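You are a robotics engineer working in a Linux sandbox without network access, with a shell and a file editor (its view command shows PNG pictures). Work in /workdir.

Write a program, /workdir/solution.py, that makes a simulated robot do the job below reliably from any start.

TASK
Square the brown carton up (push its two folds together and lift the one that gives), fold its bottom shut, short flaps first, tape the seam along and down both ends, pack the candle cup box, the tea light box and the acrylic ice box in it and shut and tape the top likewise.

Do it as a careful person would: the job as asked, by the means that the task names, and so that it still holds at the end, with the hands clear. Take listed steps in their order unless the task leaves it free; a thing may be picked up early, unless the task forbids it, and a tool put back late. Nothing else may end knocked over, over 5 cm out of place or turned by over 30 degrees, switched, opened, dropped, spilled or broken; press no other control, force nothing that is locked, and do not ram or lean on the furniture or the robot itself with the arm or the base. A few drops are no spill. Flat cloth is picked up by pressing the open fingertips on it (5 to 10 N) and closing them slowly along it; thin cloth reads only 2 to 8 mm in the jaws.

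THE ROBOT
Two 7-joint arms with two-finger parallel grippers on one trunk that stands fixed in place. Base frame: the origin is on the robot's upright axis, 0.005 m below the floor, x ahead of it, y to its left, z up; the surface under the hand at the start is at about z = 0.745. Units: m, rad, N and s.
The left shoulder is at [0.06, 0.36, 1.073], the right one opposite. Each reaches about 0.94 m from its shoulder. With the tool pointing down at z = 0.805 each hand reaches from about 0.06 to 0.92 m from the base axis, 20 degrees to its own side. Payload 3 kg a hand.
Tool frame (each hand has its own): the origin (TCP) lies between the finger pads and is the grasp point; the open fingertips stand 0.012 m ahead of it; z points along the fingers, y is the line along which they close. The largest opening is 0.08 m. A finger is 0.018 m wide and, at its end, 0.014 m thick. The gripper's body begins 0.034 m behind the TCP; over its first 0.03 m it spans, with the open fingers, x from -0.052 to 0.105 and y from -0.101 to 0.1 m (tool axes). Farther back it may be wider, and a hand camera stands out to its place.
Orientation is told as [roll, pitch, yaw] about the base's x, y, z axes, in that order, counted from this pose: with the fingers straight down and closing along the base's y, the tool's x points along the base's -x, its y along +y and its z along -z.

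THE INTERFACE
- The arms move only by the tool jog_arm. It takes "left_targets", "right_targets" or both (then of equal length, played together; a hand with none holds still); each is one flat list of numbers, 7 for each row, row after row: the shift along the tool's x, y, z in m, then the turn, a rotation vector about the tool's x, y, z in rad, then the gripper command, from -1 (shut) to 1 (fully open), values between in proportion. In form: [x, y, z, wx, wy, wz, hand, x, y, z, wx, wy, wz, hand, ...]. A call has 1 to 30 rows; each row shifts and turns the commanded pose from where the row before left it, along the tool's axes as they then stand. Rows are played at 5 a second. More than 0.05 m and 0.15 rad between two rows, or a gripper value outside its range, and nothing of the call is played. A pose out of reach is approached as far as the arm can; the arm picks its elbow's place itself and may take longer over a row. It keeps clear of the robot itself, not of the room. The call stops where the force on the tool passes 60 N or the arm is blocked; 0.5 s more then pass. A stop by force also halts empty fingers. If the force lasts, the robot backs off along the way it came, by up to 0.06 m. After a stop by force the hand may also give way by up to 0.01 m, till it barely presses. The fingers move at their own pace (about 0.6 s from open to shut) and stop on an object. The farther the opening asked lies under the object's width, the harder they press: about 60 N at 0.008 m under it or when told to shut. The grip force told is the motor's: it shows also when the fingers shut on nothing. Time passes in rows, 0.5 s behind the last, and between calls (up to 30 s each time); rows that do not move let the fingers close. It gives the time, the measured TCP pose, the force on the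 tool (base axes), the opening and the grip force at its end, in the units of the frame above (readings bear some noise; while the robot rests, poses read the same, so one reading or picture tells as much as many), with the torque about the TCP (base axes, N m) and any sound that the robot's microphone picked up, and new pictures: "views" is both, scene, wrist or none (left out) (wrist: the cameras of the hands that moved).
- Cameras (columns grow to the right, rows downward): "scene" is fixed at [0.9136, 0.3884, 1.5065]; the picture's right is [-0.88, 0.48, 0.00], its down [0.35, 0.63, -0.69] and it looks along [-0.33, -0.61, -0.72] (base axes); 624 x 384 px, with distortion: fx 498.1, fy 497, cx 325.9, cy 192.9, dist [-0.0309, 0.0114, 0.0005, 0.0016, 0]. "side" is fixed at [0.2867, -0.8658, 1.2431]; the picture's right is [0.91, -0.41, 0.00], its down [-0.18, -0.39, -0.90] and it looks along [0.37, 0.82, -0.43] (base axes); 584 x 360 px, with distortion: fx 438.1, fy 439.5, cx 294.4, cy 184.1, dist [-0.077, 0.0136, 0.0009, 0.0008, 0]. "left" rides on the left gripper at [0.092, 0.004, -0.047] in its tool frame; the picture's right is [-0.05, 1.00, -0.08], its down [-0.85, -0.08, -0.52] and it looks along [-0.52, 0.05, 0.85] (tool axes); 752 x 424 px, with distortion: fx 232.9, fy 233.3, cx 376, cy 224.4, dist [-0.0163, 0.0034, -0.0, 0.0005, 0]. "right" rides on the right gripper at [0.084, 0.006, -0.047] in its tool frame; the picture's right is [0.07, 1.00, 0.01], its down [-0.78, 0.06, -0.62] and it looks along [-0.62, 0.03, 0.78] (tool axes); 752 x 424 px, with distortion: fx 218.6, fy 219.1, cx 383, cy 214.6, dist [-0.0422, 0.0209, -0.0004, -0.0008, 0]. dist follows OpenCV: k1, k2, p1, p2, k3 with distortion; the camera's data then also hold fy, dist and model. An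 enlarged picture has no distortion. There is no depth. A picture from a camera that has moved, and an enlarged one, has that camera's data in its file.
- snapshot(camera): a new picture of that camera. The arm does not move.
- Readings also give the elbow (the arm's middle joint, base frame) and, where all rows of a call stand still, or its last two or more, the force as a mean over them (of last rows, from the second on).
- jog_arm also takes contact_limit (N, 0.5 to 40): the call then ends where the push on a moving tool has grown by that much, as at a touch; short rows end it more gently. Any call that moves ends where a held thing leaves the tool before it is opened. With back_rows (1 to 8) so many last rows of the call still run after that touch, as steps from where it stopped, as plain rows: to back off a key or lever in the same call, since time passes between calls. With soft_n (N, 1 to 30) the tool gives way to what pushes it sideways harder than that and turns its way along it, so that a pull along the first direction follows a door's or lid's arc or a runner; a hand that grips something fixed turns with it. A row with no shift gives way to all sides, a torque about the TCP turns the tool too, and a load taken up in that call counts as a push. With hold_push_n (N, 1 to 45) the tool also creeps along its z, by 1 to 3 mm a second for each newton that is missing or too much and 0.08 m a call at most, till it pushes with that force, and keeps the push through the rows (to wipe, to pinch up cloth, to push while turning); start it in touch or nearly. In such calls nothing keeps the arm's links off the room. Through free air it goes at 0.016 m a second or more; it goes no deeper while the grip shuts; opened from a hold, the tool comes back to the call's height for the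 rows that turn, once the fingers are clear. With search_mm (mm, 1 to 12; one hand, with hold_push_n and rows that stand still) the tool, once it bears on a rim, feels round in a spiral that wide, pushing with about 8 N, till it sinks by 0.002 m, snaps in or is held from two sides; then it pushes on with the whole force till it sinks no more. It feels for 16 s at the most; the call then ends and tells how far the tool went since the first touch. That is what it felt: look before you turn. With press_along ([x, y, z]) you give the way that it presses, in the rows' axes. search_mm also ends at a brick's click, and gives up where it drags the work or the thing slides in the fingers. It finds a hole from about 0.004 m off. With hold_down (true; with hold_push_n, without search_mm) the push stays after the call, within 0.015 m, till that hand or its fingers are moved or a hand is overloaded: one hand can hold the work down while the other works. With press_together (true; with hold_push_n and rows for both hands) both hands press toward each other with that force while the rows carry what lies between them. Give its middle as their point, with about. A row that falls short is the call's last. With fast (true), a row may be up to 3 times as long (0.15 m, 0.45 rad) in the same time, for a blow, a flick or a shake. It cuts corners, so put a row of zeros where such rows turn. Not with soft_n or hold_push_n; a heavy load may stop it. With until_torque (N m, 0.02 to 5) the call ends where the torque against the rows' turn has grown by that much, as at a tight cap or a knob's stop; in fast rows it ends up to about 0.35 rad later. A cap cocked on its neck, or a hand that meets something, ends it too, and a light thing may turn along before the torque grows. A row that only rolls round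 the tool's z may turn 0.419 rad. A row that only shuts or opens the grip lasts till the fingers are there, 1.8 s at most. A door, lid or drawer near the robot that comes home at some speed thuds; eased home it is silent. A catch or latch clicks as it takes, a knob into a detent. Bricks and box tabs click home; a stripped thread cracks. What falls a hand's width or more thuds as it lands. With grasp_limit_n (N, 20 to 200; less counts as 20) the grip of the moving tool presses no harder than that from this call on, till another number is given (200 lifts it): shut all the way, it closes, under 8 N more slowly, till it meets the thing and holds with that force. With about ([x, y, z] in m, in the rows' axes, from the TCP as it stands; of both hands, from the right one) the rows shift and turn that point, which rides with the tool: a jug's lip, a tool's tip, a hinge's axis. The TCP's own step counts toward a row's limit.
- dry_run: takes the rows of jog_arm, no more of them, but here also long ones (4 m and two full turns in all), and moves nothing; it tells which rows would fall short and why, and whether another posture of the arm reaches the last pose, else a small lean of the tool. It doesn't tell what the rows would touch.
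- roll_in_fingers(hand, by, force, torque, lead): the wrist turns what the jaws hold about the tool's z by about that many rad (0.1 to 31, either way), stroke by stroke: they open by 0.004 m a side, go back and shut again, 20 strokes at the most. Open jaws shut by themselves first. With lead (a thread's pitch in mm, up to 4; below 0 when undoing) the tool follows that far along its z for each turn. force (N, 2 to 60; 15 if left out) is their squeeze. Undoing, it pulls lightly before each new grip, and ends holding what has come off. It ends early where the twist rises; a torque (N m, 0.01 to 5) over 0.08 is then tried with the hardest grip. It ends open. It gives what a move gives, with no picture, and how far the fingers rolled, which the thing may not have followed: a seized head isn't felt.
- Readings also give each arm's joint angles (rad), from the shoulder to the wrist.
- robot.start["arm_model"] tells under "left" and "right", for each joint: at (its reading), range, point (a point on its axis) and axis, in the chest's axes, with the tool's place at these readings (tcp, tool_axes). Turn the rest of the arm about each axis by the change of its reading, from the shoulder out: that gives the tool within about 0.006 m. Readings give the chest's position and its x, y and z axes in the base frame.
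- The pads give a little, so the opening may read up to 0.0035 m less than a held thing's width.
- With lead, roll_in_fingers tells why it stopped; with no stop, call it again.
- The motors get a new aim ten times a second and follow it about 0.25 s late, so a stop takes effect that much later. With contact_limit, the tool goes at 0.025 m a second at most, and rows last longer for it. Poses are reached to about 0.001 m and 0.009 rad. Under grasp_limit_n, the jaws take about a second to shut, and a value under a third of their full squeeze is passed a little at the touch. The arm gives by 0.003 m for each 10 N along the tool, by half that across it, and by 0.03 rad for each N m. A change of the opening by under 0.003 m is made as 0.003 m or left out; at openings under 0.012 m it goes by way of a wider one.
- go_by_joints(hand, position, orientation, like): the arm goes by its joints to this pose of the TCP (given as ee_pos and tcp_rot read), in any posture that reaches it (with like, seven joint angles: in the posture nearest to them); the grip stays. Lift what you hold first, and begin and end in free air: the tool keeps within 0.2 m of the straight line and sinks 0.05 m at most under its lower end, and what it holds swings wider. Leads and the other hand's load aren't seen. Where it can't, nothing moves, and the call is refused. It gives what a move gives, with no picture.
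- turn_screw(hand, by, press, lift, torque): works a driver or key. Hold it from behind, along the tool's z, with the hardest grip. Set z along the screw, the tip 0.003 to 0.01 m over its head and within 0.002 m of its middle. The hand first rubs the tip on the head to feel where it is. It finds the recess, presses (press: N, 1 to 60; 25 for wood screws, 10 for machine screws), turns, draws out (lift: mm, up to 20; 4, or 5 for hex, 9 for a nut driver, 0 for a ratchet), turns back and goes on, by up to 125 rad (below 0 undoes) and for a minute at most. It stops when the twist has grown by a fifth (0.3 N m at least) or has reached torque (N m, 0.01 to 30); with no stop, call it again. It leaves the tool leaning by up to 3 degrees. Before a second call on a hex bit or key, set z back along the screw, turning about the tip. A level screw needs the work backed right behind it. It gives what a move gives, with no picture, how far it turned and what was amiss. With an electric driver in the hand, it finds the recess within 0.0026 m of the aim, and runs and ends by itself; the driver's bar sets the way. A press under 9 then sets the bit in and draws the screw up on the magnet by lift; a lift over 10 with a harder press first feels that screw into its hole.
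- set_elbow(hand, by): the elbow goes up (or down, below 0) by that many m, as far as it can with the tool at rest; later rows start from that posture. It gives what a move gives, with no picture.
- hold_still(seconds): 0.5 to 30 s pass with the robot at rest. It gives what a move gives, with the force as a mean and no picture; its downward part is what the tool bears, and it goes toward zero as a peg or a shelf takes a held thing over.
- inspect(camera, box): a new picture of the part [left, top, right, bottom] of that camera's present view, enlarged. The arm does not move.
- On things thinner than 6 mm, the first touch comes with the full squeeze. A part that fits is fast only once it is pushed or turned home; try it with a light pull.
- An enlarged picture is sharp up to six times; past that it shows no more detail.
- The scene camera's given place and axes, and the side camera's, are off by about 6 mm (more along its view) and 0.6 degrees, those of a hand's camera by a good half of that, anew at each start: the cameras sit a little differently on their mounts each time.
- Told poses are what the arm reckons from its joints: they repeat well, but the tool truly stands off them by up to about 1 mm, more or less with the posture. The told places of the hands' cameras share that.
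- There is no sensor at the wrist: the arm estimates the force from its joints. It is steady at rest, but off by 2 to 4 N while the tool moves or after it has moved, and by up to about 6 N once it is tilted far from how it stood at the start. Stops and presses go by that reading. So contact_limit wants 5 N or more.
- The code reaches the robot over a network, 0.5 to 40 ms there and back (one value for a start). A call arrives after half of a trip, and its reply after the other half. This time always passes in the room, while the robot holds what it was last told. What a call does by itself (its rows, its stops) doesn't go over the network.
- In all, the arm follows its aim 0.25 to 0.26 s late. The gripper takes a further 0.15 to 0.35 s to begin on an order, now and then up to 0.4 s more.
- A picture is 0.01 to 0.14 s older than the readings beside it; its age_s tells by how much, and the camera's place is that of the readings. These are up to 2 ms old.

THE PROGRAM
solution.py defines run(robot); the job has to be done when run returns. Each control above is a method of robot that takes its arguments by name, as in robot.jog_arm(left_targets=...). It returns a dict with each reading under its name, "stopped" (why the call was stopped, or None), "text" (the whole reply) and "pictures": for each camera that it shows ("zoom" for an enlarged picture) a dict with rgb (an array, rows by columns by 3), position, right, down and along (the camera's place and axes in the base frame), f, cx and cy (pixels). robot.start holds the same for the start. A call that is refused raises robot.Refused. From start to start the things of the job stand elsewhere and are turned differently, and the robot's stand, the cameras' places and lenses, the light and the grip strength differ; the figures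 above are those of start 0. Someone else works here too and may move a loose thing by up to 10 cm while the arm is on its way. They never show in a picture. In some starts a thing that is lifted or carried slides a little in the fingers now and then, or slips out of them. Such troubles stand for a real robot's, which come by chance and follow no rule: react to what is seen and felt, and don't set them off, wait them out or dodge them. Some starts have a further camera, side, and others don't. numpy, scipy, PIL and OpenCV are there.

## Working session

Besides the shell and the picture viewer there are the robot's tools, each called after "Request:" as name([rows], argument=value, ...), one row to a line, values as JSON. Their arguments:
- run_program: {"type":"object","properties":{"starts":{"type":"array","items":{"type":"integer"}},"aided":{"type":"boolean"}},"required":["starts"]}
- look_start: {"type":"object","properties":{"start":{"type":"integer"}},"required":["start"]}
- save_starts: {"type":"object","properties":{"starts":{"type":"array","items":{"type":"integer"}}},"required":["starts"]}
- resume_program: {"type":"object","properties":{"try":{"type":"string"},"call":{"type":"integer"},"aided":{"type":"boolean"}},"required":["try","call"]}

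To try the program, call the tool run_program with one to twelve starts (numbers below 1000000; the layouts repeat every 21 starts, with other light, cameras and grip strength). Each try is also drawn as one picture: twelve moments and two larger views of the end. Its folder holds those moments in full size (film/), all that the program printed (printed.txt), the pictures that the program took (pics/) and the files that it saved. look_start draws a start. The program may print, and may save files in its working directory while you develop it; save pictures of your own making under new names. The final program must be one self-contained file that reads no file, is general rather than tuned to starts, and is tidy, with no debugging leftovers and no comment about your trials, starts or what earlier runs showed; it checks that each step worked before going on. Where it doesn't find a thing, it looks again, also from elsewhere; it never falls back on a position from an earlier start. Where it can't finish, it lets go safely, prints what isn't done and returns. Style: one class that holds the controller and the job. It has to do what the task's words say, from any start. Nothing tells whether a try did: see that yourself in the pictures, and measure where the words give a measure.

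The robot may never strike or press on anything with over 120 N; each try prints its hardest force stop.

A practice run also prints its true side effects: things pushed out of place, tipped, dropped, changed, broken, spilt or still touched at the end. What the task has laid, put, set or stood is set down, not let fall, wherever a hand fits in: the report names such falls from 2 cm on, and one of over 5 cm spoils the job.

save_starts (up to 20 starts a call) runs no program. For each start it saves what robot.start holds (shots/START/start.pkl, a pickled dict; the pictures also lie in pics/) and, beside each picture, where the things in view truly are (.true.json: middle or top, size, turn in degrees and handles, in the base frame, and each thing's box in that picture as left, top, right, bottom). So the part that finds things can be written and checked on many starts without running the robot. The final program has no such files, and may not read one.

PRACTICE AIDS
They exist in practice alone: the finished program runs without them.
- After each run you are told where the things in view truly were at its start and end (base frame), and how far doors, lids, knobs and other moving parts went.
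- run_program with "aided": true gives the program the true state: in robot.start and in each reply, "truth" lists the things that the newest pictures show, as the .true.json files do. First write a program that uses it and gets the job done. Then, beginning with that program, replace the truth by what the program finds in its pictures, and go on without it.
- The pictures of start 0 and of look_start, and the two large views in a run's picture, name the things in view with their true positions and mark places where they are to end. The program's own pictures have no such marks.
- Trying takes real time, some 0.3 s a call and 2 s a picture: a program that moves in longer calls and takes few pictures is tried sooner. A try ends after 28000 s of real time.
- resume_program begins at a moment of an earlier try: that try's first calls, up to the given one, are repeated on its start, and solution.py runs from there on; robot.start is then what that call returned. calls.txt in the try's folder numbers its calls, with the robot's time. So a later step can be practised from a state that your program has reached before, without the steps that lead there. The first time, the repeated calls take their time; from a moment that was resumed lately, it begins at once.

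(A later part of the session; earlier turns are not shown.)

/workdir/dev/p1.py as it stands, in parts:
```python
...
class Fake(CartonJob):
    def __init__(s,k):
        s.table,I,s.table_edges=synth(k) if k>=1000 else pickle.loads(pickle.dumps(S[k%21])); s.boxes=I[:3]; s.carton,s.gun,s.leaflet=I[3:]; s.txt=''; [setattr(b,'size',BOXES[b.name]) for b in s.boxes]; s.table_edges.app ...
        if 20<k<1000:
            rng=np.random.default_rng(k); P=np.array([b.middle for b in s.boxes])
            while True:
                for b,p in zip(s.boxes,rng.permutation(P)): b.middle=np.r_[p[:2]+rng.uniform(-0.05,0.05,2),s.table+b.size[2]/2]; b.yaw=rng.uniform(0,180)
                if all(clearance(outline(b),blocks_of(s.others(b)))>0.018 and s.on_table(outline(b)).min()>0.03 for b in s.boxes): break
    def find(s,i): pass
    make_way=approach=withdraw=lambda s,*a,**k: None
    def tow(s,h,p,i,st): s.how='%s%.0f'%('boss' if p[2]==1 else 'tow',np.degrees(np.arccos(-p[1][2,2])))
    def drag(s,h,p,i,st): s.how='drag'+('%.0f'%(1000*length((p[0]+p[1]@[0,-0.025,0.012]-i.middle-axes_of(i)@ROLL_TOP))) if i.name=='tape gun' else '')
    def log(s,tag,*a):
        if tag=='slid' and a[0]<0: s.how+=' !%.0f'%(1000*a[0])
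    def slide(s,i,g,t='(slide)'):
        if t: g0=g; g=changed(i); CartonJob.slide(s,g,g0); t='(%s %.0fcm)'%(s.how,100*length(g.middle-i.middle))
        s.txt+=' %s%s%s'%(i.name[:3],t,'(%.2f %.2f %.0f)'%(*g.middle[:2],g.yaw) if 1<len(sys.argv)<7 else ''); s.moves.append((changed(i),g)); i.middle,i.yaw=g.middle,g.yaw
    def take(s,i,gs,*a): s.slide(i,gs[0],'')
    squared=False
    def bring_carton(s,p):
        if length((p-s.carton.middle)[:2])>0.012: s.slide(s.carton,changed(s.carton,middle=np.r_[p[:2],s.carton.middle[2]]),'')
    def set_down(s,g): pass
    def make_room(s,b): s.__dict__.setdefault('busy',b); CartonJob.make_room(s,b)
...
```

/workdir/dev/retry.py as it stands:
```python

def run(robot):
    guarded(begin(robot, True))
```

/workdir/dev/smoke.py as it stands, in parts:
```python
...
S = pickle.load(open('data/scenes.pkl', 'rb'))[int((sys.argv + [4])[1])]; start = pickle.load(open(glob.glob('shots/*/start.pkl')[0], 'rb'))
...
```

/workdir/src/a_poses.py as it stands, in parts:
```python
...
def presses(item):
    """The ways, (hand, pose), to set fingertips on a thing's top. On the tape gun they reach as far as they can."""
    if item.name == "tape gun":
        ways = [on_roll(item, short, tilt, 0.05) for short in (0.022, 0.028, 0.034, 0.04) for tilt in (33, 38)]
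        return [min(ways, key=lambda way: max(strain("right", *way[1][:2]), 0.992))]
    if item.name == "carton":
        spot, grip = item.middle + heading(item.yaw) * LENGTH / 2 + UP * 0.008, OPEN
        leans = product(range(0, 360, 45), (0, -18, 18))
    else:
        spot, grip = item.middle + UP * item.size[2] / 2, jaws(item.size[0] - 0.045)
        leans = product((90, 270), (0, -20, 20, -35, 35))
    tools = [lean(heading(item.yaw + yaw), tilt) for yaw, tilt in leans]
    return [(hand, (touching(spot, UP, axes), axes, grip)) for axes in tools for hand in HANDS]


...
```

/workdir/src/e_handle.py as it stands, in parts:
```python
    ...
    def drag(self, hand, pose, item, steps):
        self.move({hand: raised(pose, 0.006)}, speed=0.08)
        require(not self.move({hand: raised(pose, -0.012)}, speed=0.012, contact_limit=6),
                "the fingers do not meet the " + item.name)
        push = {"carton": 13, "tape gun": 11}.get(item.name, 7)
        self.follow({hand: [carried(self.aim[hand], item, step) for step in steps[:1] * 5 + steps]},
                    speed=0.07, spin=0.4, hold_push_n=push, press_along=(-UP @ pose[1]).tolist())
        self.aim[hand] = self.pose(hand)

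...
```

```bash
cd /workdir && sed -i 's/    squared=False$/    squared=False; slipped=None/' dev/p1.py; grep -h "stopped\|RESULT" runs/135_*/log.txt | cut -c1-120 | paste -sd' ' | sed 's/RESULT \([a-z]*\) [a-z]* box \([^(]*\)([^)]*)\([^]]*]\)/\1 \2\3\n/g' | sed "s/stopped in //g" | cut -c1-220
```

```text
  [11] ['row 13 (left hand']   [19] ['row 5 (left hand)'] candle 35 1 left [-38.  63.   0.] -19  [0.7 2.1 2.8]
   [29] ['row 5 (right hand'] candle 20 1 right [-2. -1.  0.] -1  [-3.  -1.6  8.4]
   [38] ['row 5 (right hand'] candle 35 -1 right [3. 2. 0.] 0  [4.6 2.6 9.1]
   [47] ['row 5 (right hand'] candle 35 0 right [ 2. -5.  0.] -4  [-0.6 -1.1  9. ]
   [56] ['row 5 (right hand'] candle 0 1 right [2. 3. 0.] -1  [ 1.9 -0.3  6.9]
   [67] ['row 5 (left hand)'] tea 35 1 left [2. 1. 0.] 0  [1.5 0.2 6.3]
   [78] ['row 4 (right hand'] tea 20 1 right [-1. -1.  0.] 0  [-2.9 -2.   9.6]
   [87] ['row 5 (right hand'] tea 35 -1 right [3. 1. 0.] 1  [5.7 2.7 6.2]
   [96] ['row 4 (right hand'] tea 35 0 right [ 1. -1.  0.] -2  [ 1.4 -1.6  8.3]
   [105] ['row 5 (right hand'] tea 0 1 right [3. 1. 0.] 0  [ 0.7 -1.2  5.6]
   [115] ['row 4 (left hand)'] acrylic 35 1 left [3. 1. 0.] 1  [3.6 1.  8.2]
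   [126] ['row 6 (right hand']   [127] ['row 3 (right hand): the force on the tool passed its limit at 60 N (the readings are from after the acrylic 20 1 right [38. 18.  0.] 1  [0.8 0.7 0.4]
   [138] ['row 5 (left hand)'] acrylic 35 -1 left [-0.  1.  0.] 0  [-2.6 -0.5  5.1]
   [148] ['row 5 (right hand'] acrylic 35 0 right [ 2. -6.  0.] -11  [-0.1 -2.7  7.2]
   [160] ['row 5 (right hand'] acrylic 0 1 right [2. 0. 0.] -1  [4.6 2.8 7.3]
   [11] ['row 15 (left hand']   [19] ['row 5 (right hand'] candle 35 1 right [-0.  2.  0.] 0  [1.2 5.1 5.4]
   [29] ['row 5 (left hand)'] candle 20 1 left [-12. -40.   0.] 0  [-0.8 -0.1  9. ]
   [39] ['row 6 (right hand'] candle 35 -1 right [ 1. -1.  0.] 0  [-1.6 -0.6  7. ]
   [50] ['row 5 (right hand'] candle 35 0 right [ 3. -1.  0.] -3  [3.5 2.1 7.1]
   [61] ['row 5 (right hand'] candle 0 1 right [-0.  2.  0.] 0  [-1.3  3.1  4.1]
   [71] ['row 4 (left hand)'] tea 35 1 left [38. 17.  0.] 0  [ 0.9 -1.5  3.2]
   [83] ['row 5 (right hand'] tea 20 1 right [-37. -17.   0.] 0  [-1.9  0.4  1.5]
   [94] ['row 5 (right hand'] tea 35 -1 right [1. 1. 0.] 0  [0.7 2.2 7. ]
   [105] ['row 5 (right hand'] tea 35 0 right [ 2. -1.  0.] -1  [ 0.6 -1.6  8. ]
   [116] ['row 5 (right hand'] tea 0 1 right [7. 7. 0.] 0  [1.8 2.5 7.9]
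   [127] ['row 5 (right hand'] acrylic 35 1 right [ 2. -0.  0.] 0  [-2.7  4.4  7.4]
   [137] ['row 6 (left hand)'] acrylic 20 1 left [-1. -0.  0.] 0  [ 0.6 -3.1  5.1]
   [147] ['row 5 (right hand'] acrylic 35 -1 right [-1. -0.  0.] 0  [-0.3 -1.   7.9]
   [157] ['row 5 (left hand)'] acrylic 35 0 left [-1. -1.  0.] -2  [-3.2  0.5 10.4]
   [166] ['row 5 (left hand)'] acrylic 0 1 left [-1.  1.  0.] 1  [-2.   1.3  8.3]
```

```bash
cd /workdir && sed -i 's/(0, -20, 20, -35, 35))/(0, -35, 35))/' src/a_poses.py && sed -i 's/"tape gun": 11}.get(item.name, 7)/"tape gun": 11}.get(item.name, 8)/' src/e_handle.py; grep -c " ok " tmp/p5.txt; grep -v " ok " tmp/p5.txt | cut -c1-200; pgrep -f p5.py | wc -l; dev/mk.sh dev/retry.py;  OMP_NUM_THREADS=1 python3 dev/smoke.py 2>&1 | tail -3; cat dev/sum.sh
```

```text
143
73 1 2 0 FAIL  tea <moved tap [ 0.97 -0.03] 66> !the tape gun cannot be got at !the tape gun cannot be got at
4

CRASH KeyError('call cap')
1301 calls
#!/bin/bash
# usage: sum.sh run
for d in /workdir/runs/$1_start*; do echo "# $(basename $d) $(grep '^==' $d/log.txt | tail -1) | $(tail -1 $d/printed.txt | cut -c1-90)"; awk '/^==/{s=$4+1} /trouble:/{n=$1} /^TROUBLE/{print "  step " s " call " n ": " substr($0,9,230)}' $d/log.txt | sed 's/require:[0-9]* < //; s/:[0-9][0-9][0-9]*//g'; done
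```

```bash
cd /workdir && cat dev/smoke.py
```

```text
"""Runs solution.py against a kinematic stub (no physics, vision stubbed, checks off) to catch plain coding errors."""
import os, sys, pickle, glob
os.chdir('/workdir'); G = {'__name__': '__main__'}
S = pickle.load(open('data/scenes.pkl', 'rb'))[int((sys.argv + [4])[1])]; start = pickle.load(open(glob.glob('shots/*/start.pkl')[0], 'rb'))
exec(compile(open('solution.py').read(), 'solution.py', 'exec'))
os.makedirs('tmp/smoke', exist_ok=True); os.chdir('tmp/smoke'); os.system('rm -f *')
class Stub:
    class Refused(Exception): pass
    def __init__(s): s.start = {k: v for k, v in start.items() if k != 'truth'}; s.o = dict(s.start, stopped=None, text='heard: rip, snap'); s.n = 0
    def jog_arm(s, **k):
        s.o = o = dict(s.o); s.n += 1
        for h in HANDS:
            rows = np.reshape(k.get(h + '_targets', []), (-1, 7)); assert len(rows) <= 30
            p, R = np.array(o[h + '_ee_pos']), Rotation.from_euler('xyz', o[h + '_tcp_rot']).as_matrix() @ DOWN
            for r in rows:
                assert length(r[:3]) <= 0.05 and length(r[3:6]) <= 0.15 and abs(r[6]) <= 1, r
                p, R = p + R @ r[:3], R @ Rotation.from_rotvec(r[3:6]).as_matrix()
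            o[h + '_ee_pos'], o[h + '_tcp_rot'] = p, Rotation.from_matrix(R @ DOWN).as_euler('xyz')
        return o
    def __getattr__(s, k): return lambda **kw: s.o
def require(c, t): pass
_locate = locate
def locate(views, item, *a, **k):
    if item.name == 'leaflet': vars(item).update(vars(S[1][5]))
    return 0.9
def fit(*a, **k): return 0.9
def tinted(*a): return 0.9
def line_support(*a): return 0.1
def table_edges(*a): return list(S[2])
def seen_fold(v, c, i): return c.folds[i]
def make_out(s, views):
    s.table = S[0]; s.boxes = [laid(b, s.table)[0] for b in S[1][:3]]; s.carton, s.gun = S[1][3:5]; return []
CartonJob.make_out = make_out; _tt = CartonJob.touch_table
CartonJob.touch_table = lambda s, t: (_tt(s, t), S[0])[1]
def tape_contrast(*a): return np.ones(3)
CartonJob.look = lambda s, hands=HANDS: (s.settle(hands), [None])[1]
if 'Aided' in globals(): del Aided.look
r = Stub(); run(r); print(r.n, 'calls'); os.system('grep -A30 "CRASH\\|TROUBLE" log.txt 2>/dev/null | tail -12 | cut -c1-200')
```

```bash
cd /workdir && python3 - <<'E'
s=open('dev/smoke.py').read()
s=s.replace("            o[h + '_ee_pos'], o","            p[2] = max(p[2], s.floor)\n            o[h + '_ee_pos'], o").replace("class Stub:\n","class Stub:\n    floor = 0\n")
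s=s.replace("(_tt(s, t), S[0])[1]","(setattr(Stub, 'floor', S[0] + 0.012), _tt(s, t), setattr(Stub, 'floor', 0), S[0])[3]")
open('dev/smoke.py','w').write(s)
E
OMP_NUM_THREADS=1 python3 dev/smoke.py 2>&1 | tail -3
```

```text
The carton is packed, shut and taped.
509 calls
```

Request:
run_program(starts=[165,166,167,168,169,170,171,172,173,174,175,176])

```text
start 165: the program ran to its end; ended at 1333 s after 497 calls; force stops 0; side effects: none; picture: runs/136_start165/film.png
truly, at the start (base frame, m): brown carton middle [0.468, -0.132, 0.737], turned -101.0 degrees; candle cup box middle [0.475, 0.135, 0.756], turned -91.0 degrees; brown carton inside top [0.424, -0.123, 0.806], turned -101.0 degrees; tea light box middle [0.348, 0.121, 0.754], turned 72.0 degrees; acrylic ice box middle [0.615, 0.145, 0.755], turned 53.0 degrees; brown carton back wall middle [0.442, -0.264, 0.745], turned to 178.0 degrees (shut 90.0, open 0.0); brown carton right wall middle [0.437, -0.291, 0.739], turned to 2.0 degrees (shut 90.0, open 0.0); brown carton back top flap middle [0.526, -0.28, 0.745], turned to 0.0 degrees (shut 90.0, open 0.0); brown carton back bottom flap middle [0.359, -0.248, 0.745], turned to 0.0 degrees (shut 90.0, open 0.0); brown carton right bottom flap middle [0.357, -0.276, 0.739], turned to -0.0 degrees (shut 90.0, open 0.0); red tape gun middle [0.46, -0.459, 0.764], turned 28.0 degrees; brown carton front top flap middle [0.552, -0.148, 0.737], turned to 0.0 degrees (shut 90.0, open 0.0); brown carton left wall middle [0.473, -0.105, 0.743], turned to 2.0 degrees (shut 90.0, open 0.0); brown carton left top flap middle [0.553, -0.12, 0.743], turned to 0.0 degrees (shut 90.0, open 0.0); brown carton front bottom flap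 middle [0.385, -0.116, 0.737], turned to 0.0 degrees (shut 90.0, open 0.0); brown carton left bottom flap middle [0.394, -0.089, 0.743], turned to 0.0 degrees (shut 90.0, open 0.0)
truly, at the end (base frame, m): brown carton middle [0.478, 0.011, 0.787], turned -170.0 degrees; candle cup box middle [0.504, 0.088, 0.763], turned -78.0 degrees; brown carton inside top [0.465, 0.079, 0.743], turned -170.0 degrees; tea light box middle [0.43, 0.073, 0.761], turned -79.0 degrees; acrylic ice box middle [0.489, 0.084, 0.804], turned -79.0 degrees; red tape gun middle [0.453, -0.464, 0.764], turned 28.0 degrees
truly, parts that move: brown carton back wall turns from 90 (shut) to 0 (open) degrees: 178 at the start, 45 to 178 on the way, 90.2 at the end; brown carton right wall turns from 90 (shut) to 0 (open) degrees: 2 at the start, 2 to 135 on the way, 89.8 at the end; brown carton back top flap turns from 90 (shut) to 0 (open) degrees: 0 at the start, -54.4 to 90.4 on the way, 90.4 at the end; brown carton back bottom flap turns from 90 (shut) to 0 (open) degrees: 0 at the start, -29.4 to 90.4 on the way, 90 at the end; brown carton right bottom flap turns from 90 (shut) to 0 (open) degrees: -0 at the start, -26.3 to 115 on the way, 89.7 at the end; brown carton front top flap turns from 90 (shut) to 0 (open) degrees: 0 at the start, -54 to 90.3 on the way, 90.3 at the end; brown carton left wall turns from 90 (shut) to 0 (open) degrees: 2 at the start, 2 to 135 on the way, 89.8 at the end; brown carton left top flap turns from 90 (shut) to 0 (open) degrees: 0 at the start, -55 to 96.4 on the way, 90 at the end
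The carton is packed, shut and taped.

start 166: the program ran to its end; ended at 1346 s after 506 calls; force stops 0; side effects: none; picture: runs/136_start166/film.png
truly, at the start (base frame, m): brown carton middle [0.398, -0.128, 0.735], turned -89.0 degrees; candle cup box middle [0.542, 0.036, 0.754], turned 70.0 degrees; brown carton inside top [0.353, -0.129, 0.804], turned -89.0 degrees; tea light box middle [0.46, 0.14, 0.752], turned -47.0 degrees; acrylic ice box middle [0.694, 0.088, 0.753], turned -102.0 degrees; brown carton back top flap middle [0.486, -0.261, 0.743], turned to 0.0 degrees (shut 90.0, open 0.0); brown carton back wall middle [0.4, -0.263, 0.743], turned to 178.0 degrees (shut 90.0, open 0.0); brown carton front top flap middle [0.483, -0.127, 0.735], turned to 0.0 degrees (shut 90.0, open 0.0); brown carton left top flap middle [0.478, -0.099, 0.741], turned to 0.0 degrees (shut 90.0, open 0.0); brown carton left wall middle [0.397, -0.101, 0.741], turned to 2.0 degrees (shut 90.0, open 0.0); brown carton back bottom flap middle [0.315, -0.265, 0.743], turned to 0.0 degrees (shut 90.0, open 0.0); brown carton front bottom flap middle [0.313, -0.13, 0.735], turned to 0.0 degrees (shut 90.0, open 0.0); brown carton left bottom flap middle [0.316, -0.102, 0.741], turned to 0.0 degrees (shut 90.0, open 0.0); leaflet middle [0.794, -0.275, 0.866], turned -107.0 degrees; red tape gun middle [0.479, -0.524, 0.762], turned -55.0 degrees
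truly, at the end (base frame, m): brown carton middle [0.52, -0.038, 0.785], turned -174.0 degrees; candle cup box middle [0.556, 0.027, 0.761], turned 96.0 degrees; brown carton inside top [0.513, 0.03, 0.741], turned -174.0 degrees; tea light box middle [0.474, 0.021, 0.759], turned 96.0 degrees; acrylic ice box middle [0.541, 0.022, 0.802], turned -84.0 degrees; red tape gun middle [0.477, -0.521, 0.762], turned -56.0 degrees
truly, parts that move: brown carton back top flap turns from 90 (shut) to 0 (open) degrees: 0 at the start, -53.9 to 90.3 on the way, 90.3 at the end; brown carton back wall turns from 90 (shut) to 0 (open) degrees: 178 at the start, 45 to 178 on the way, 90.2 at the end; brown carton front top flap turns from 90 (shut) to 0 (open) degrees: 0 at the start, -54 to 90.3 on the way, 90.1 at the end; brown carton left top flap turns from 90 (shut) to 0 (open) degrees: 0 at the start, -54 to 95.3 on the way, 90 at the end; brown carton left wall turns from 90 (shut) to 0 (open) degrees: 2 at the start, 2 to 135 on the way, 89.8 at the end; brown carton back bottom flap turns from 90 (shut) to 0 (open) degrees: 0 at the start, -19.1 to 90.3 on the way, 90 at the end; brown carton front bottom flap turns from 90 (shut) to 0 (open) degrees: 0 at the start, -0.6 to 90.4 on the way, 90 at the end; brown carton left bottom flap turns from 90 (shut) to 0 (open) degrees: 0 at the start, -24.6 to 119.6 on the way, 89.7 at the end
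The carton is packed, shut and taped.

start 167: the program ran to its end; ended at 1470 s after 547 calls; force stops 0; side effects: none; picture: runs/136_start167/film.png
truly, at the start (base frame, m): brown carton middle [0.649, -0.271, 0.749], turned -33.0 degrees; candle cup box middle [0.785, -0.097, 0.768], turned 63.0 degrees; brown carton inside top [0.625, -0.309, 0.818], turned -33.0 degrees; tea light box middle [0.602, 0.026, 0.766], turned -42.0 degrees; acrylic ice box middle [0.423, -0.028, 0.767], turned 81.0 degrees; brown carton left top flap middle [0.671, -0.188, 0.755], turned to 0.0 degrees (shut 90.0, open 0.0); brown carton left bottom flap middle [0.582, -0.324, 0.755], turned to 0.0 degrees (shut 90.0, open 0.0); brown carton front top flap middle [0.696, -0.2, 0.749], turned to 0.0 degrees (shut 90.0, open 0.0); brown carton front bottom flap middle [0.603, -0.343, 0.749], turned to 0.0 degrees (shut 90.0, open 0.0); brown carton left wall middle [0.626, -0.256, 0.755], turned to 2.0 degrees (shut 90.0, open 0.0); brown carton back bottom flap middle [0.715, -0.417, 0.758], turned to 0.0 degrees (shut 90.0, open 0.0); brown carton back top flap middle [0.809, -0.274, 0.758], turned to 0.0 degrees (shut 90.0, open 0.0); brown carton right bottom flap middle [0.741, -0.428, 0.751], turned to -0.0 degrees (shut 90.0, open 0.0); leaflet middle [1.021, -0.042, 0.88], turned -51.0 degrees; brown carton back wall middle [0.762, -0.345, 0.758], turned to 178.0 degrees (shut 90.0, open 0.0)
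truly, at the end (base frame, m): brown carton middle [0.58, -0.101, 0.8], turned -180.0 degrees; candle cup box middle [0.62, -0.03, 0.775], turned -90.0 degrees; brown carton inside top [0.58, -0.032, 0.755], turned -180.0 degrees; tea light box middle [0.536, -0.03, 0.773], turned 90.0 degrees; acrylic ice box middle [0.602, -0.03, 0.816], turned -89.0 degrees
truly, parts that move: brown carton left top flap turns from 90 (shut) to 0 (open) degrees: 0 at the start, -54.6 to 92.4 on the way, 89.8 at the end; brown carton left bottom flap turns from 90 (shut) to 0 (open) degrees: 0 at the start, -26.8 to 113 on the way, 89.7 at the end; brown carton front top flap turns from 90 (shut) to 0 (open) degrees: 0 at the start, -54.1 to 90.3 on the way, 90 at the end; brown carton front bottom flap turns from 90 (shut) to 0 (open) degrees: 0 at the start, -0.6 to 90.4 on the way, 90 at the end; brown carton left wall turns from 90 (shut) to 0 (open) degrees: 2 at the start, 2 to 134.6 on the way, 88.4 at the end; brown carton back bottom flap turns from 90 (shut) to 0 (open) degrees: 0 at the start, -29.1 to 90.3 on the way, 90 at the end; brown carton back top flap turns from 90 (shut) to 0 (open) degrees: 0 at the start, -54.2 to 90.2 on the way, 90.2 at the end; brown carton right bottom flap turns from 90 (shut) to 0 (open) degrees: -0 at the start, -23.6 to 118.4 on the way, 89.7 at the end
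The carton is packed, shut and taped.

start 168: the program ran to its end; ended at 1427 s after 532 calls; force stops 0; side effects: none; picture: runs/136_start168/film.png
truly, at the start (base frame, m): brown carton middle [0.578, -0.151, 0.747], turned -114.0 degrees; candle cup box middle [0.765, 0.006, 0.766], turned -137.0 degrees; brown carton inside top [0.537, -0.133, 0.816], turned -114.0 degrees; tea light box middle [0.529, 0.085, 0.764], turned 107.0 degrees; acrylic ice box middle [0.43, 0.057, 0.765], turned -87.0 degrees; brown carton back bottom flap middle [0.446, -0.241, 0.755], turned to 0.0 degrees (shut 90.0, open 0.0); brown carton back wall middle [0.523, -0.275, 0.755], turned to 178.0 degrees (shut 90.0, open 0.0); brown carton right bottom flap middle [0.438, -0.267, 0.749], turned to -0.0 degrees (shut 90.0, open 0.0); brown carton right wall middle [0.512, -0.3, 0.749], turned to 2.0 degrees (shut 90.0, open 0.0); brown carton front bottom flap middle [0.5, -0.117, 0.747], turned to 0.0 degrees (shut 90.0, open 0.0); brown carton back top flap middle [0.601, -0.309, 0.755], turned to 0.0 degrees (shut 90.0, open 0.0); brown carton right top flap middle [0.587, -0.333, 0.749], turned to -0.0 degrees (shut 90.0, open 0.0); brown carton left bottom flap middle [0.514, -0.093, 0.753], turned to 0.0 degrees (shut 90.0, open 0.0); brown carton left wall middle [0.589, -0.126, 0.753], turned to 2.0 degrees (shut 90.0, open 0.0); brown carton front top flap middle [0.656, -0.185, 0.747], turned to 0.0 degrees (shut 90.0, open 0.0); brown carton left top flap middle [0.663, -0.158, 0.753], turned to 0.0 degrees (shut 90.0, open 0.0)
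truly, at the end (base frame, m): brown carton middle [0.566, -0.084, 0.797], turned -180.0 degrees; candle cup box middle [0.605, -0.02, 0.773], turned 90.0 degrees; brown carton inside top [0.566, -0.015, 0.753], turned -180.0 degrees; tea light box middle [0.522, -0.017, 0.771], turned -90.0 degrees; acrylic ice box middle [0.586, -0.022, 0.814], turned 90.0 degrees; red tape gun middle [0.662, -0.464, 0.774], turned 61.0 degrees
truly, parts that move: brown carton back bottom flap turns from 90 (shut) to 0 (open) degrees: 0 at the start, -28.7 to 90.3 on the way, 90 at the end; brown carton back wall turns from 90 (shut) to 0 (open) degrees: 178 at the start, 45 to 178 on the way, 92.4 at the end; brown carton right bottom flap turns from 90 (shut) to 0 (open) degrees: -0 at the start, -24.9 to 115.5 on the way, 89.7 at the end; brown carton right wall turns from 90 (shut) to 0 (open) degrees: 2 at the start, 2 to 135 on the way, 87.6 at the end; brown carton front bottom flap turns from 90 (shut) to 0 (open) degrees: 0 at the start, -0.4 to 90.4 on the way, 90 at the end; brown carton back top flap turns from 90 (shut) to 0 (open) degrees: 0 at the start, -53.7 to 90.2 on the way, 90.2 at the end; brown carton right top flap turns from 90 (shut) to 0 (open) degrees: -0 at the start, -54.2 to 91.1 on the way, 89.8 at the end; brown carton left bottom flap turns from 90 (shut) to 0 (open) degrees: 0 at the start, -24.6 to 115.4 on the way, 89.7 at the end
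The carton is packed, shut and taped.

start 169: the program ran to its end; ended at 1365 s after 512 calls; force stops 0; side effects: none; picture: runs/136_start169/film.png
truly, at the start (base frame, m): brown carton middle [0.579, -0.194, 0.749], turned -60.0 degrees; candle cup box middle [0.466, -0.067, 0.769], turned 30.0 degrees; brown carton inside top [0.54, -0.216, 0.819], turned -60.0 degrees; tea light box middle [0.59, 0.057, 0.767], turned 138.0 degrees; acrylic ice box middle [0.683, -0.036, 0.768], turned 132.0 degrees; brown carton left top flap middle [0.635, -0.129, 0.756], turned to 0.0 degrees (shut 90.0, open 0.0); brown carton front top flap middle [0.652, -0.151, 0.749], turned to 0.0 degrees (shut 90.0, open 0.0); brown carton back bottom flap middle [0.574, -0.353, 0.758], turned to 0.0 degrees (shut 90.0, open 0.0); brown carton front bottom flap middle [0.505, -0.237, 0.749], turned to 0.0 degrees (shut 90.0, open 0.0); brown carton right bottom flap middle [0.591, -0.375, 0.752], turned to -0.0 degrees (shut 90.0, open 0.0); brown carton left wall middle [0.565, -0.17, 0.756], turned to 2.0 degrees (shut 90.0, open 0.0); brown carton left bottom flap middle [0.495, -0.211, 0.756], turned to 0.0 degrees (shut 90.0, open 0.0); brown carton back wall middle [0.647, -0.31, 0.758], turned to 178.0 degrees (shut 90.0, open 0.0); brown carton right wall middle [0.661, -0.334, 0.752], turned to 2.0 degrees (shut 90.0, open 0.0); leaflet middle [1.029, -0.006, 0.88], turned -53.0 degrees; brown carton back top flap middle [0.72, -0.267, 0.758], turned to 0.0 degrees (shut 90.0, open 0.0)
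truly, at the end (base frame, m): brown carton middle [0.576, -0.1, 0.8], turned 179.0 degrees; candle cup box middle [0.616, -0.038, 0.776], turned 92.0 degrees; brown carton inside top [0.577, -0.031, 0.755], turned 179.0 degrees; tea light box middle [0.539, -0.037, 0.774], turned 90.0 degrees; acrylic ice box middle [0.601, -0.04, 0.817], turned 89.0 degrees
truly, parts that move: brown carton left top flap turns from 90 (shut) to 0 (open) degrees: 0 at the start, -54 to 91.8 on the way, 90 at the end; brown carton front top flap turns from 90 (shut) to 0 (open) degrees: 0 at the start, -53.6 to 90.3 on the way, 90.3 at the end; brown carton back bottom flap turns from 90 (shut) to 0 (open) degrees: 0 at the start, -12.3 to 90.3 on the way, 90 at the end; brown carton front bottom flap turns from 90 (shut) to 0 (open) degrees: 0 at the start, -0.1 to 90.4 on the way, 90 at the end; brown carton right bottom flap turns from 90 (shut) to 0 (open) degrees: -0 at the start, -22.7 to 112.5 on the way, 89.7 at the end; brown carton left wall turns from 90 (shut) to 0 (open) degrees: 2 at the start, 2 to 134.7 on the way, 88.8 at the end; brown carton left bottom flap turns from 90 (shut) to 0 (open) degrees: 0 at the start, -27 to 114.8 on the way, 89.7 at the end; brown carton back wall turns from 90 (shut) to 0 (open) degrees: 178 at the start, 45.3 to 178 on the way, 91.2 at the end
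The carton is packed, shut and taped.

start 170: the program ran to its end; ended at 1473 s after 555 calls; force stops 0; side effects: none; picture: runs/136_start170/film.png
truly, at the start (base frame, m): brown carton middle [0.657, -0.168, 0.742], turned -73.0 degrees; candle cup box middle [0.78, -0.039, 0.761], turned 122.0 degrees; brown carton inside top [0.614, -0.181, 0.811], turned -73.0 degrees; tea light box middle [0.46, -0.009, 0.759], turned 114.0 degrees; acrylic ice box middle [0.708, 0.13, 0.76], turned 111.0 degrees; brown carton back bottom flap middle [0.614, -0.322, 0.75], turned to 0.0 degrees (shut 90.0, open 0.0); brown carton right bottom flap middle [0.626, -0.347, 0.744], turned to -0.0 degrees (shut 90.0, open 0.0); brown carton back wall middle [0.696, -0.298, 0.75], turned to 178.0 degrees (shut 90.0, open 0.0); brown carton right wall middle [0.704, -0.324, 0.744], turned to 2.0 degrees (shut 90.0, open 0.0); brown carton front bottom flap middle [0.575, -0.193, 0.742], turned to 0.0 degrees (shut 90.0, open 0.0); brown carton left bottom flap middle [0.571, -0.165, 0.748], turned to 0.0 degrees (shut 90.0, open 0.0); brown carton right top flap middle [0.781, -0.301, 0.744], turned to -0.0 degrees (shut 90.0, open 0.0); brown carton back top flap middle [0.777, -0.273, 0.75], turned to 0.0 degrees (shut 90.0, open 0.0); brown carton left wall middle [0.649, -0.142, 0.748], turned to 2.0 degrees (shut 90.0, open 0.0); brown carton left top flap middle [0.727, -0.119, 0.748], turned to 0.0 degrees (shut 90.0, open 0.0); brown carton front top flap middle [0.738, -0.144, 0.742], turned to 0.0 degrees (shut 90.0, open 0.0)
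truly, at the end (base frame, m): brown carton middle [0.613, -0.087, 0.792], turned 180.0 degrees; candle cup box middle [0.651, -0.027, 0.768], turned 92.0 degrees; brown carton inside top [0.613, -0.018, 0.748], turned 180.0 degrees; tea light box middle [0.573, -0.025, 0.766], turned -90.0 degrees; acrylic ice box middle [0.635, -0.027, 0.809], turned 92.0 degrees
truly, parts that move: brown carton back bottom flap turns from 90 (shut) to 0 (open) degrees: 0 at the start, -27.6 to 90.3 on the way, 90 at the end; brown carton right bottom flap turns from 90 (shut) to 0 (open) degrees: -0 at the start, -23.5 to 115.2 on the way, 89.7 at the end; brown carton back wall turns from 90 (shut) to 0 (open) degrees: 178 at the start, 45 to 178 on the way, 92.9 at the end; brown carton right wall turns from 90 (shut) to 0 (open) degrees: 2 at the start, 2 to 135 on the way, 87.1 at the end; brown carton front bottom flap turns from 90 (shut) to 0 (open) degrees: 0 at the start, -0.2 to 90.4 on the way, 90 at the end; brown carton left bottom flap turns from 90 (shut) to 0 (open) degrees: 0 at the start, -27.1 to 114.2 on the way, 89.7 at the end; brown carton right top flap turns from 90 (shut) to 0 (open) degrees: -0 at the start, -54.4 to 91.6 on the way, 89.8 at the end; brown carton back top flap turns from 90 (shut) to 0 (open) degrees: 0 at the start, -55.1 to 90.1 on the way, 90.1 at the end
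The carton is packed, shut and taped.

start 171: the program ran to its end; ended at 877 s after 271 calls; force stops 0; side effects: none; picture: runs/136_start171/film.png
truly, at the start (base frame, m): brown carton middle [0.666, -0.001, 0.737], turned -74.0 degrees; candle cup box middle [0.448, 0.035, 0.756], turned -32.0 degrees; brown carton inside top [0.623, -0.014, 0.806], turned -74.0 degrees; tea light box middle [0.461, 0.11, 0.754], turned -38.0 degrees; acrylic ice box middle [0.575, 0.15, 0.755], turned -140.0 degrees; brown carton back bottom flap middle [0.622, -0.155, 0.746], turned to 0.0 degrees (shut 90.0, open 0.0); brown carton right bottom flap middle [0.634, -0.18, 0.739], turned to -0.0 degrees (shut 90.0, open 0.0); brown carton back wall middle [0.704, -0.131, 0.746], turned to 178.0 degrees (shut 90.0, open 0.0); brown carton right wall middle [0.712, -0.157, 0.739], turned to 2.0 degrees (shut 90.0, open 0.0); brown carton back top flap middle [0.785, -0.106, 0.746], turned to 0.0 degrees (shut 90.0, open 0.0); brown carton right top flap middle [0.79, -0.134, 0.739], turned to -0.0 degrees (shut 90.0, open 0.0); brown carton front bottom flap middle [0.584, -0.025, 0.737], turned to 0.0 degrees (shut 90.0, open 0.0); brown carton left bottom flap middle [0.58, 0.002, 0.743], turned to 0.0 degrees (shut 90.0, open 0.0); brown carton left wall middle [0.658, 0.025, 0.743], turned to 2.0 degrees (shut 90.0, open 0.0); red tape gun middle [0.831, -0.341, 0.764], turned 7.0 degrees; brown carton front top flap middle [0.747, 0.023, 0.737], turned to 0.0 degrees (shut 90.0, open 0.0)
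truly, at the end (base frame, m): brown carton middle [0.561, 0.053, 0.854], turned 180.0 degrees; candle cup box middle [0.858, -0.549, 0.756], turned -33.0 degrees; brown carton inside top [0.561, -0.016, 0.899], turned 180.0 degrees; tea light box middle [0.357, 0.083, 0.754], turned 22.0 degrees; acrylic ice box middle [0.633, 0.316, 0.755], turned -169.0 degrees; door lever middle [0.745, 0.785, 1.016], turned to -0.0 degrees (shut 0.0, open 40.0)
truly, parts that move: brown carton back bottom flap turns from 90 (shut) to 0 (open) degrees: 0 at the start, -27.5 to 90.3 on the way, 50.3 at the end; brown carton right bottom flap turns from 90 (shut) to 0 (open) degrees: -0 at the start, -23.8 to 116.9 on the way, 86.8 at the end; brown carton back wall turns from 90 (shut) to 0 (open) degrees: 178 at the start, 45 to 178 on the way, 90.3 at the end; brown carton right wall turns from 90 (shut) to 0 (open) degrees: 2 at the start, 2 to 135 on the way, 89.7 at the end; brown carton back top flap turns from 90 (shut) to 0 (open) degrees: 0 at the start, -0.6 to 1.5 on the way, 0.6 at the end; brown carton right top flap turns from 90 (shut) to 0 (open) degrees: -0 at the start, -0 to 1.4 on the way, 1.1 at the end; brown carton front bottom flap turns from 90 (shut) to 0 (open) degrees: 0 at the start, -0.2 to 84.7 on the way, 46.9 at the end; brown carton left bottom flap turns from 90 (shut) to 0 (open) degrees: 0 at the start, -26.6 to 114.8 on the way, 86.5 at the end
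Stopped (a pose was out of reach). Not done: taping the bottom, and all that follows it.

start 172: the program ran to its end; ended at 1543 s after 600 calls; force stops 0; side effects: none; picture: runs/136_start172/film.png
truly, at the start (base frame, m): brown carton middle [0.67, -0.178, 0.747], turned -64.0 degrees; candle cup box middle [0.432, 0.028, 0.766], turned 99.0 degrees; brown carton inside top [0.63, -0.197, 0.816], turned -64.0 degrees; tea light box middle [0.557, 0.047, 0.764], turned -57.0 degrees; acrylic ice box middle [0.694, 0.132, 0.765], turned -83.0 degrees; brown carton back bottom flap middle [0.653, -0.336, 0.755], turned to 0.0 degrees (shut 90.0, open 0.0); brown carton front bottom flap middle [0.594, -0.215, 0.747], turned to 0.0 degrees (shut 90.0, open 0.0); brown carton left bottom flap middle [0.585, -0.189, 0.753], turned to 0.0 degrees (shut 90.0, open 0.0); brown carton right bottom flap middle [0.669, -0.359, 0.749], turned to -0.0 degrees (shut 90.0, open 0.0); brown carton back wall middle [0.73, -0.299, 0.755], turned to 178.0 degrees (shut 90.0, open 0.0); brown carton left wall middle [0.658, -0.153, 0.753], turned to 2.0 degrees (shut 90.0, open 0.0); brown carton right wall middle [0.742, -0.324, 0.749], turned to 2.0 degrees (shut 90.0, open 0.0); brown carton left top flap middle [0.731, -0.117, 0.753], turned to 0.0 degrees (shut 90.0, open 0.0); brown carton front top flap middle [0.747, -0.14, 0.747], turned to 0.0 degrees (shut 90.0, open 0.0); leaflet middle [1.033, 0.04, 0.877], turned -52.0 degrees; brown carton back top flap middle [0.806, -0.261, 0.755], turned to 0.0 degrees (shut 90.0, open 0.0)
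truly, at the end (base frame, m): brown carton middle [0.561, -0.088, 0.797], turned -180.0 degrees; candle cup box middle [0.604, -0.028, 0.773], turned 91.0 degrees; brown carton inside top [0.561, -0.019, 0.753], turned -180.0 degrees; tea light box middle [0.522, -0.024, 0.771], turned 90.0 degrees; acrylic ice box middle [0.588, -0.026, 0.814], turned 91.0 degrees
truly, parts that move: brown carton back bottom flap turns from 90 (shut) to 0 (open) degrees: 0 at the start, -20.3 to 90.3 on the way, 90 at the end; brown carton front bottom flap turns from 90 (shut) to 0 (open) degrees: 0 at the start, -0.2 to 90.4 on the way, 90 at the end; brown carton left bottom flap turns from 90 (shut) to 0 (open) degrees: 0 at the start, -23.8 to 115.6 on the way, 89.7 at the end; brown carton right bottom flap turns from 90 (shut) to 0 (open) degrees: -0 at the start, -26.2 to 115.6 on the way, 89.7 at the end; brown carton back wall turns from 90 (shut) to 0 (open) degrees: 178 at the start, 45 to 178 on the way, 90.2 at the end; brown carton left wall turns from 90 (shut) to 0 (open) degrees: 2 at the start, 2 to 135 on the way, 89.8 at the end; brown carton right wall turns from 90 (shut) to 0 (open) degrees: 2 at the start, 2 to 135 on the way, 89.8 at the end; brown carton left top flap turns from 90 (shut) to 0 (open) degrees: 0 at the start, -55.5 to 91.9 on the way, 89.9 at the end
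The carton is packed, shut and taped.

start 173: the program ran to its end; ended at 1378 s after 517 calls; force stops 0; side effects: none; picture: runs/136_start173/film.png
truly, at the start (base frame, m): brown carton middle [0.639, -0.043, 0.751], turned -63.0 degrees; candle cup box middle [0.43, 0.059, 0.77], turned -71.0 degrees; brown carton inside top [0.599, -0.064, 0.82], turned -63.0 degrees; tea light box middle [0.501, 0.238, 0.768], turned 143.0 degrees; acrylic ice box middle [0.615, 0.154, 0.769], turned 2.0 degrees; brown carton back bottom flap middle [0.625, -0.202, 0.76], turned to 0.0 degrees (shut 90.0, open 0.0); brown carton right bottom flap middle [0.641, -0.225, 0.754], turned to -0.0 degrees (shut 90.0, open 0.0); brown carton right wall middle [0.714, -0.188, 0.754], turned to 2.0 degrees (shut 90.0, open 0.0); brown carton back wall middle [0.701, -0.163, 0.76], turned to 178.0 degrees (shut 90.0, open 0.0); brown carton right top flap middle [0.786, -0.15, 0.754], turned to -0.0 degrees (shut 90.0, open 0.0); brown carton back top flap middle [0.776, -0.124, 0.76], turned to 0.0 degrees (shut 90.0, open 0.0); brown carton front bottom flap middle [0.563, -0.082, 0.751], turned to 0.0 degrees (shut 90.0, open 0.0); red tape gun middle [0.9, -0.261, 0.778], turned 88.0 degrees; brown carton left bottom flap middle [0.554, -0.056, 0.758], turned to 0.0 degrees (shut 90.0, open 0.0); brown carton left wall middle [0.626, -0.019, 0.758], turned to 2.0 degrees (shut 90.0, open 0.0); brown carton front top flap middle [0.714, -0.004, 0.751], turned to 0.0 degrees (shut 90.0, open 0.0)
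truly, at the end (base frame, m): brown carton middle [0.567, -0.055, 0.802], turned -174.0 degrees; candle cup box middle [0.599, 0.011, 0.778], turned -83.0 degrees; brown carton inside top [0.561, 0.014, 0.757], turned -174.0 degrees; tea light box middle [0.52, 0.003, 0.776], turned -84.0 degrees; acrylic ice box middle [0.584, 0.009, 0.818], turned -85.0 degrees; door lever middle [0.685, 0.846, 1.03], turned to -0.0 degrees (shut 0.0, open 40.0)
truly, parts that move: brown carton back bottom flap turns from 90 (shut) to 0 (open) degrees: 0 at the start, -26.5 to 90.3 on the way, 90 at the end; brown carton right bottom flap turns from 90 (shut) to 0 (open) degrees: -0 at the start, -25.7 to 118.3 on the way, 89.7 at the end; brown carton right wall turns from 90 (shut) to 0 (open) degrees: 2 at the start, 2 to 134.8 on the way, 88.4 at the end; brown carton back wall turns from 90 (shut) to 0 (open) degrees: 178 at the start, 45.2 to 178 on the way, 91.6 at the end; brown carton right top flap turns from 90 (shut) to 0 (open) degrees: -0 at the start, -54.1 to 92 on the way, 89.9 at the end; brown carton back top flap turns from 90 (shut) to 0 (open) degrees: 0 at the start, -53.9 to 90.3 on the way, 90.3 at the end; brown carton front bottom flap turns from 90 (shut) to 0 (open) degrees: 0 at the start, -0.5 to 90.4 on the way, 90 at the end; brown carton left bottom flap turns from 90 (shut) to 0 (open) degrees: 0 at the start, -24 to 114.9 on the way, 89.7 at the end
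The carton is packed, shut and taped.

start 174: the program ran to its end; ended at 1449 s after 538 calls; force stops 0; side effects: none; picture: runs/136_start174/film.png
truly, at the start (base frame, m): brown carton middle [0.605, -0.138, 0.734], turned -36.0 degrees; candle cup box middle [0.533, 0.09, 0.753], turned 37.0 degrees; brown carton inside top [0.579, -0.174, 0.803], turned -36.0 degrees; tea light box middle [0.478, -0.012, 0.751], turned 136.0 degrees; acrylic ice box middle [0.624, 0.16, 0.752], turned 144.0 degrees; brown carton back bottom flap middle [0.664, -0.286, 0.743], turned to 0.0 degrees (shut 90.0, open 0.0); brown carton right bottom flap middle [0.689, -0.299, 0.737], turned to -0.0 degrees (shut 90.0, open 0.0); brown carton front bottom flap middle [0.555, -0.206, 0.734], turned to 0.0 degrees (shut 90.0, open 0.0); brown carton left bottom flap middle [0.535, -0.187, 0.741], turned to 0.0 degrees (shut 90.0, open 0.0); brown carton back wall middle [0.714, -0.217, 0.743], turned to 178.0 degrees (shut 90.0, open 0.0); brown carton right wall middle [0.737, -0.233, 0.737], turned to 2.0 degrees (shut 90.0, open 0.0); brown carton left top flap middle [0.631, -0.056, 0.741], turned to 0.0 degrees (shut 90.0, open 0.0); brown carton left wall middle [0.583, -0.121, 0.741], turned to 2.0 degrees (shut 90.0, open 0.0); brown carton front top flap middle [0.655, -0.069, 0.734], turned to 0.0 degrees (shut 90.0, open 0.0); brown carton back top flap middle [0.765, -0.148, 0.743], turned to 0.0 degrees (shut 90.0, open 0.0); leaflet middle [0.9, 0.114, 0.865], turned -67.0 degrees
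truly, at the end (base frame, m): brown carton middle [0.565, -0.087, 0.785], turned -180.0 degrees; candle cup box middle [0.6, -0.02, 0.761], turned 90.0 degrees; brown carton inside top [0.565, -0.018, 0.74], turned -180.0 degrees; tea light box middle [0.524, -0.018, 0.759], turned 90.0 degrees; acrylic ice box middle [0.588, -0.016, 0.801], turned 91.0 degrees; door lever middle [0.778, 0.694, 1.013], turned to -0.0 degrees (shut 0.0, open 40.0); door middle [0.614, 0.932, 0.992], turned to 0.0 degrees (shut 0.0, open 100.0)
truly, parts that move: brown carton back bottom flap turns from 90 (shut) to 0 (open) degrees: 0 at the start, -28.2 to 90.3 on the way, 90 at the end; brown carton right bottom flap turns from 90 (shut) to 0 (open) degrees: -0 at the start, -24.5 to 116.2 on the way, 89.7 at the end; brown carton front bottom flap turns from 90 (shut) to 0 (open) degrees: 0 at the start, -0.1 to 90.4 on the way, 90 at the end; brown carton left bottom flap turns from 90 (shut) to 0 (open) degrees: 0 at the start, -25.2 to 115.7 on the way, 89.7 at the end; brown carton back wall turns from 90 (shut) to 0 (open) degrees: 178 at the start, 45.2 to 178 on the way, 91.9 at the end; brown carton right wall turns from 90 (shut) to 0 (open) degrees: 2 at the start, 2 to 134.8 on the way, 88.1 at the end; brown carton left top flap turns from 90 (shut) to 0 (open) degrees: 0 at the start, -54 to 91.4 on the way, 89.9 at the end; brown carton left wall turns from 90 (shut) to 0 (open) degrees: 2 at the start, 2 to 134.8 on the way, 88.1 at the end
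The carton is packed, shut and taped.

start 175: the program ran to its end; ended at 1683 s after 627 calls; force stops 0; side effects: none; picture: runs/136_start175/film.png
truly, at the start (base frame, m): brown carton middle [0.714, -0.282, 0.748], turned -66.0 degrees; candle cup box middle [0.505, -0.096, 0.767], turned 165.0 degrees; brown carton inside top [0.673, -0.299, 0.817], turned -66.0 degrees; tea light box middle [0.653, -0.095, 0.765], turned -59.0 degrees; acrylic ice box middle [0.788, -0.052, 0.766], turned 101.0 degrees; brown carton back bottom flap middle [0.689, -0.439, 0.757], turned to 0.0 degrees (shut 90.0, open 0.0); brown carton front bottom flap middle [0.636, -0.316, 0.748], turned to 0.0 degrees (shut 90.0, open 0.0); brown carton right bottom flap middle [0.704, -0.463, 0.751], turned to -0.0 degrees (shut 90.0, open 0.0); brown carton left bottom flap middle [0.628, -0.289, 0.754], turned to 0.0 degrees (shut 90.0, open 0.0); brown carton back wall middle [0.767, -0.405, 0.757], turned to 178.0 degrees (shut 90.0, open 0.0); brown carton right wall middle [0.778, -0.431, 0.751], turned to 2.0 degrees (shut 90.0, open 0.0); brown carton left wall middle [0.703, -0.256, 0.754], turned to 2.0 degrees (shut 90.0, open 0.0); brown carton back top flap middle [0.845, -0.371, 0.757], turned to 0.0 degrees (shut 90.0, open 0.0); brown carton right top flap middle [0.853, -0.398, 0.751], turned to -0.0 degrees (shut 90.0, open 0.0); brown carton left top flap middle [0.777, -0.224, 0.754], turned to 0.0 degrees (shut 90.0, open 0.0)
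truly, at the end (base frame, m): brown carton middle [0.627, -0.199, 0.799], turned -179.0 degrees; candle cup box middle [0.664, -0.135, 0.774], turned 90.0 degrees; brown carton inside top [0.626, -0.13, 0.754], turned -179.0 degrees; tea light box middle [0.585, -0.129, 0.772], turned -88.0 degrees; acrylic ice box middle [0.65, -0.147, 0.815], turned -88.0 degrees
truly, parts that move: brown carton back bottom flap turns from 90 (shut) to 0 (open) degrees: 0 at the start, -16.1 to 90.3 on the way, 90 at the end; brown carton front bottom flap turns from 90 (shut) to 0 (open) degrees: 0 at the start, -0.2 to 90.4 on the way, 90 at the end; brown carton right bottom flap turns from 90 (shut) to 0 (open) degrees: -0 at the start, -23.8 to 116.9 on the way, 89.7 at the end; brown carton left bottom flap turns from 90 (shut) to 0 (open) degrees: 0 at the start, -25.9 to 113.5 on the way, 89.7 at the end; brown carton back wall turns from 90 (shut) to 0 (open) degrees: 178 at the start, 45 to 178 on the way, 90.5 at the end; brown carton right wall turns from 90 (shut) to 0 (open) degrees: 2 at the start, 2 to 135 on the way, 89.5 at the end; brown carton left wall turns from 90 (shut) to 0 (open) degrees: 2 at the start, 2 to 135 on the way, 89.5 at the end; brown carton back top flap turns from 90 (shut) to 0 (open) degrees: 0 at the start, -54.5 to 90.1 on the way, 90.1 at the end
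The carton is packed, shut and taped.

start 176: the program ran to its end; ended at 1461 s after 545 calls; force stops 0; side effects: none; picture: runs/136_start176/film.png
truly, at the start (base frame, m): brown carton middle [0.636, -0.215, 0.737], turned -44.0 degrees; candle cup box middle [0.482, -0.029, 0.756], turned -85.0 degrees; brown carton inside top [0.605, -0.247, 0.806], turned -44.0 degrees; tea light box middle [0.668, 0.028, 0.754], turned 157.0 degrees; acrylic ice box middle [0.658, 0.187, 0.755], turned -68.0 degrees; brown carton back bottom flap middle [0.674, -0.37, 0.745], turned to 0.0 degrees (shut 90.0, open 0.0); brown carton front bottom flap middle [0.577, -0.276, 0.737], turned to 0.0 degrees (shut 90.0, open 0.0); brown carton left bottom flap middle [0.56, -0.254, 0.743], turned to 0.0 degrees (shut 90.0, open 0.0); brown carton right bottom flap middle [0.697, -0.386, 0.739], turned to -0.0 degrees (shut 90.0, open 0.0); brown carton back wall middle [0.733, -0.309, 0.745], turned to 178.0 degrees (shut 90.0, open 0.0); brown carton left wall middle [0.616, -0.196, 0.743], turned to 2.0 degrees (shut 90.0, open 0.0); brown carton right wall middle [0.753, -0.328, 0.739], turned to 2.0 degrees (shut 90.0, open 0.0); brown carton back top flap middle [0.792, -0.247, 0.745], turned to 0.0 degrees (shut 90.0, open 0.0); brown carton left top flap middle [0.673, -0.137, 0.743], turned to 0.0 degrees (shut 90.0, open 0.0); brown carton front top flap middle [0.695, -0.154, 0.737], turned to 0.0 degrees (shut 90.0, open 0.0); brown carton right top flap middle [0.81, -0.269, 0.739], turned to -0.0 degrees (shut 90.0, open 0.0)
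truly, at the end (base frame, m): brown carton middle [0.53, -0.069, 0.787], turned -179.0 degrees; candle cup box middle [0.573, 0.0, 0.763], turned -90.0 degrees; brown carton inside top [0.53, 0.0, 0.743], turned -179.0 degrees; tea light box middle [0.49, -0.004, 0.761], turned -90.0 degrees; acrylic ice box middle [0.554, 0.0, 0.804], turned -88.0 degrees; door lever middle [0.725, 0.751, 1.015], turned to -0.0 degrees (shut 0.0, open 40.0); door middle [0.523, 0.957, 0.994], turned to 0.0 degrees (shut 0.0, open 100.0)
truly, parts that move: brown carton back bottom flap turns from 90 (shut) to 0 (open) degrees: 0 at the start, -30.8 to 90.3 on the way, 90 at the end; brown carton front bottom flap turns from 90 (shut) to 0 (open) degrees: 0 at the start, -0.3 to 90.4 on the way, 90 at the end; brown carton left bottom flap turns from 90 (shut) to 0 (open) degrees: 0 at the start, -25.5 to 117.5 on the way, 89.7 at the end; brown carton right bottom flap turns from 90 (shut) to 0 (open) degrees: -0 at the start, -23.6 to 114.1 on the way, 89.7 at the end; brown carton back wall turns from 90 (shut) to 0 (open) degrees: 178 at the start, 45 to 178 on the way, 90.5 at the end; brown carton left wall turns from 90 (shut) to 0 (open) degrees: 2 at the start, 2 to 135 on the way, 89.5 at the end; brown carton right wall turns from 90 (shut) to 0 (open) degrees: 2 at the start, 2 to 135 on the way, 89.5 at the end; brown carton back top flap turns from 90 (shut) to 0 (open) degrees: 0 at the start, -53.6 to 90.2 on the way, 90.2 at the end
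The carton is packed, shut and taped.
```

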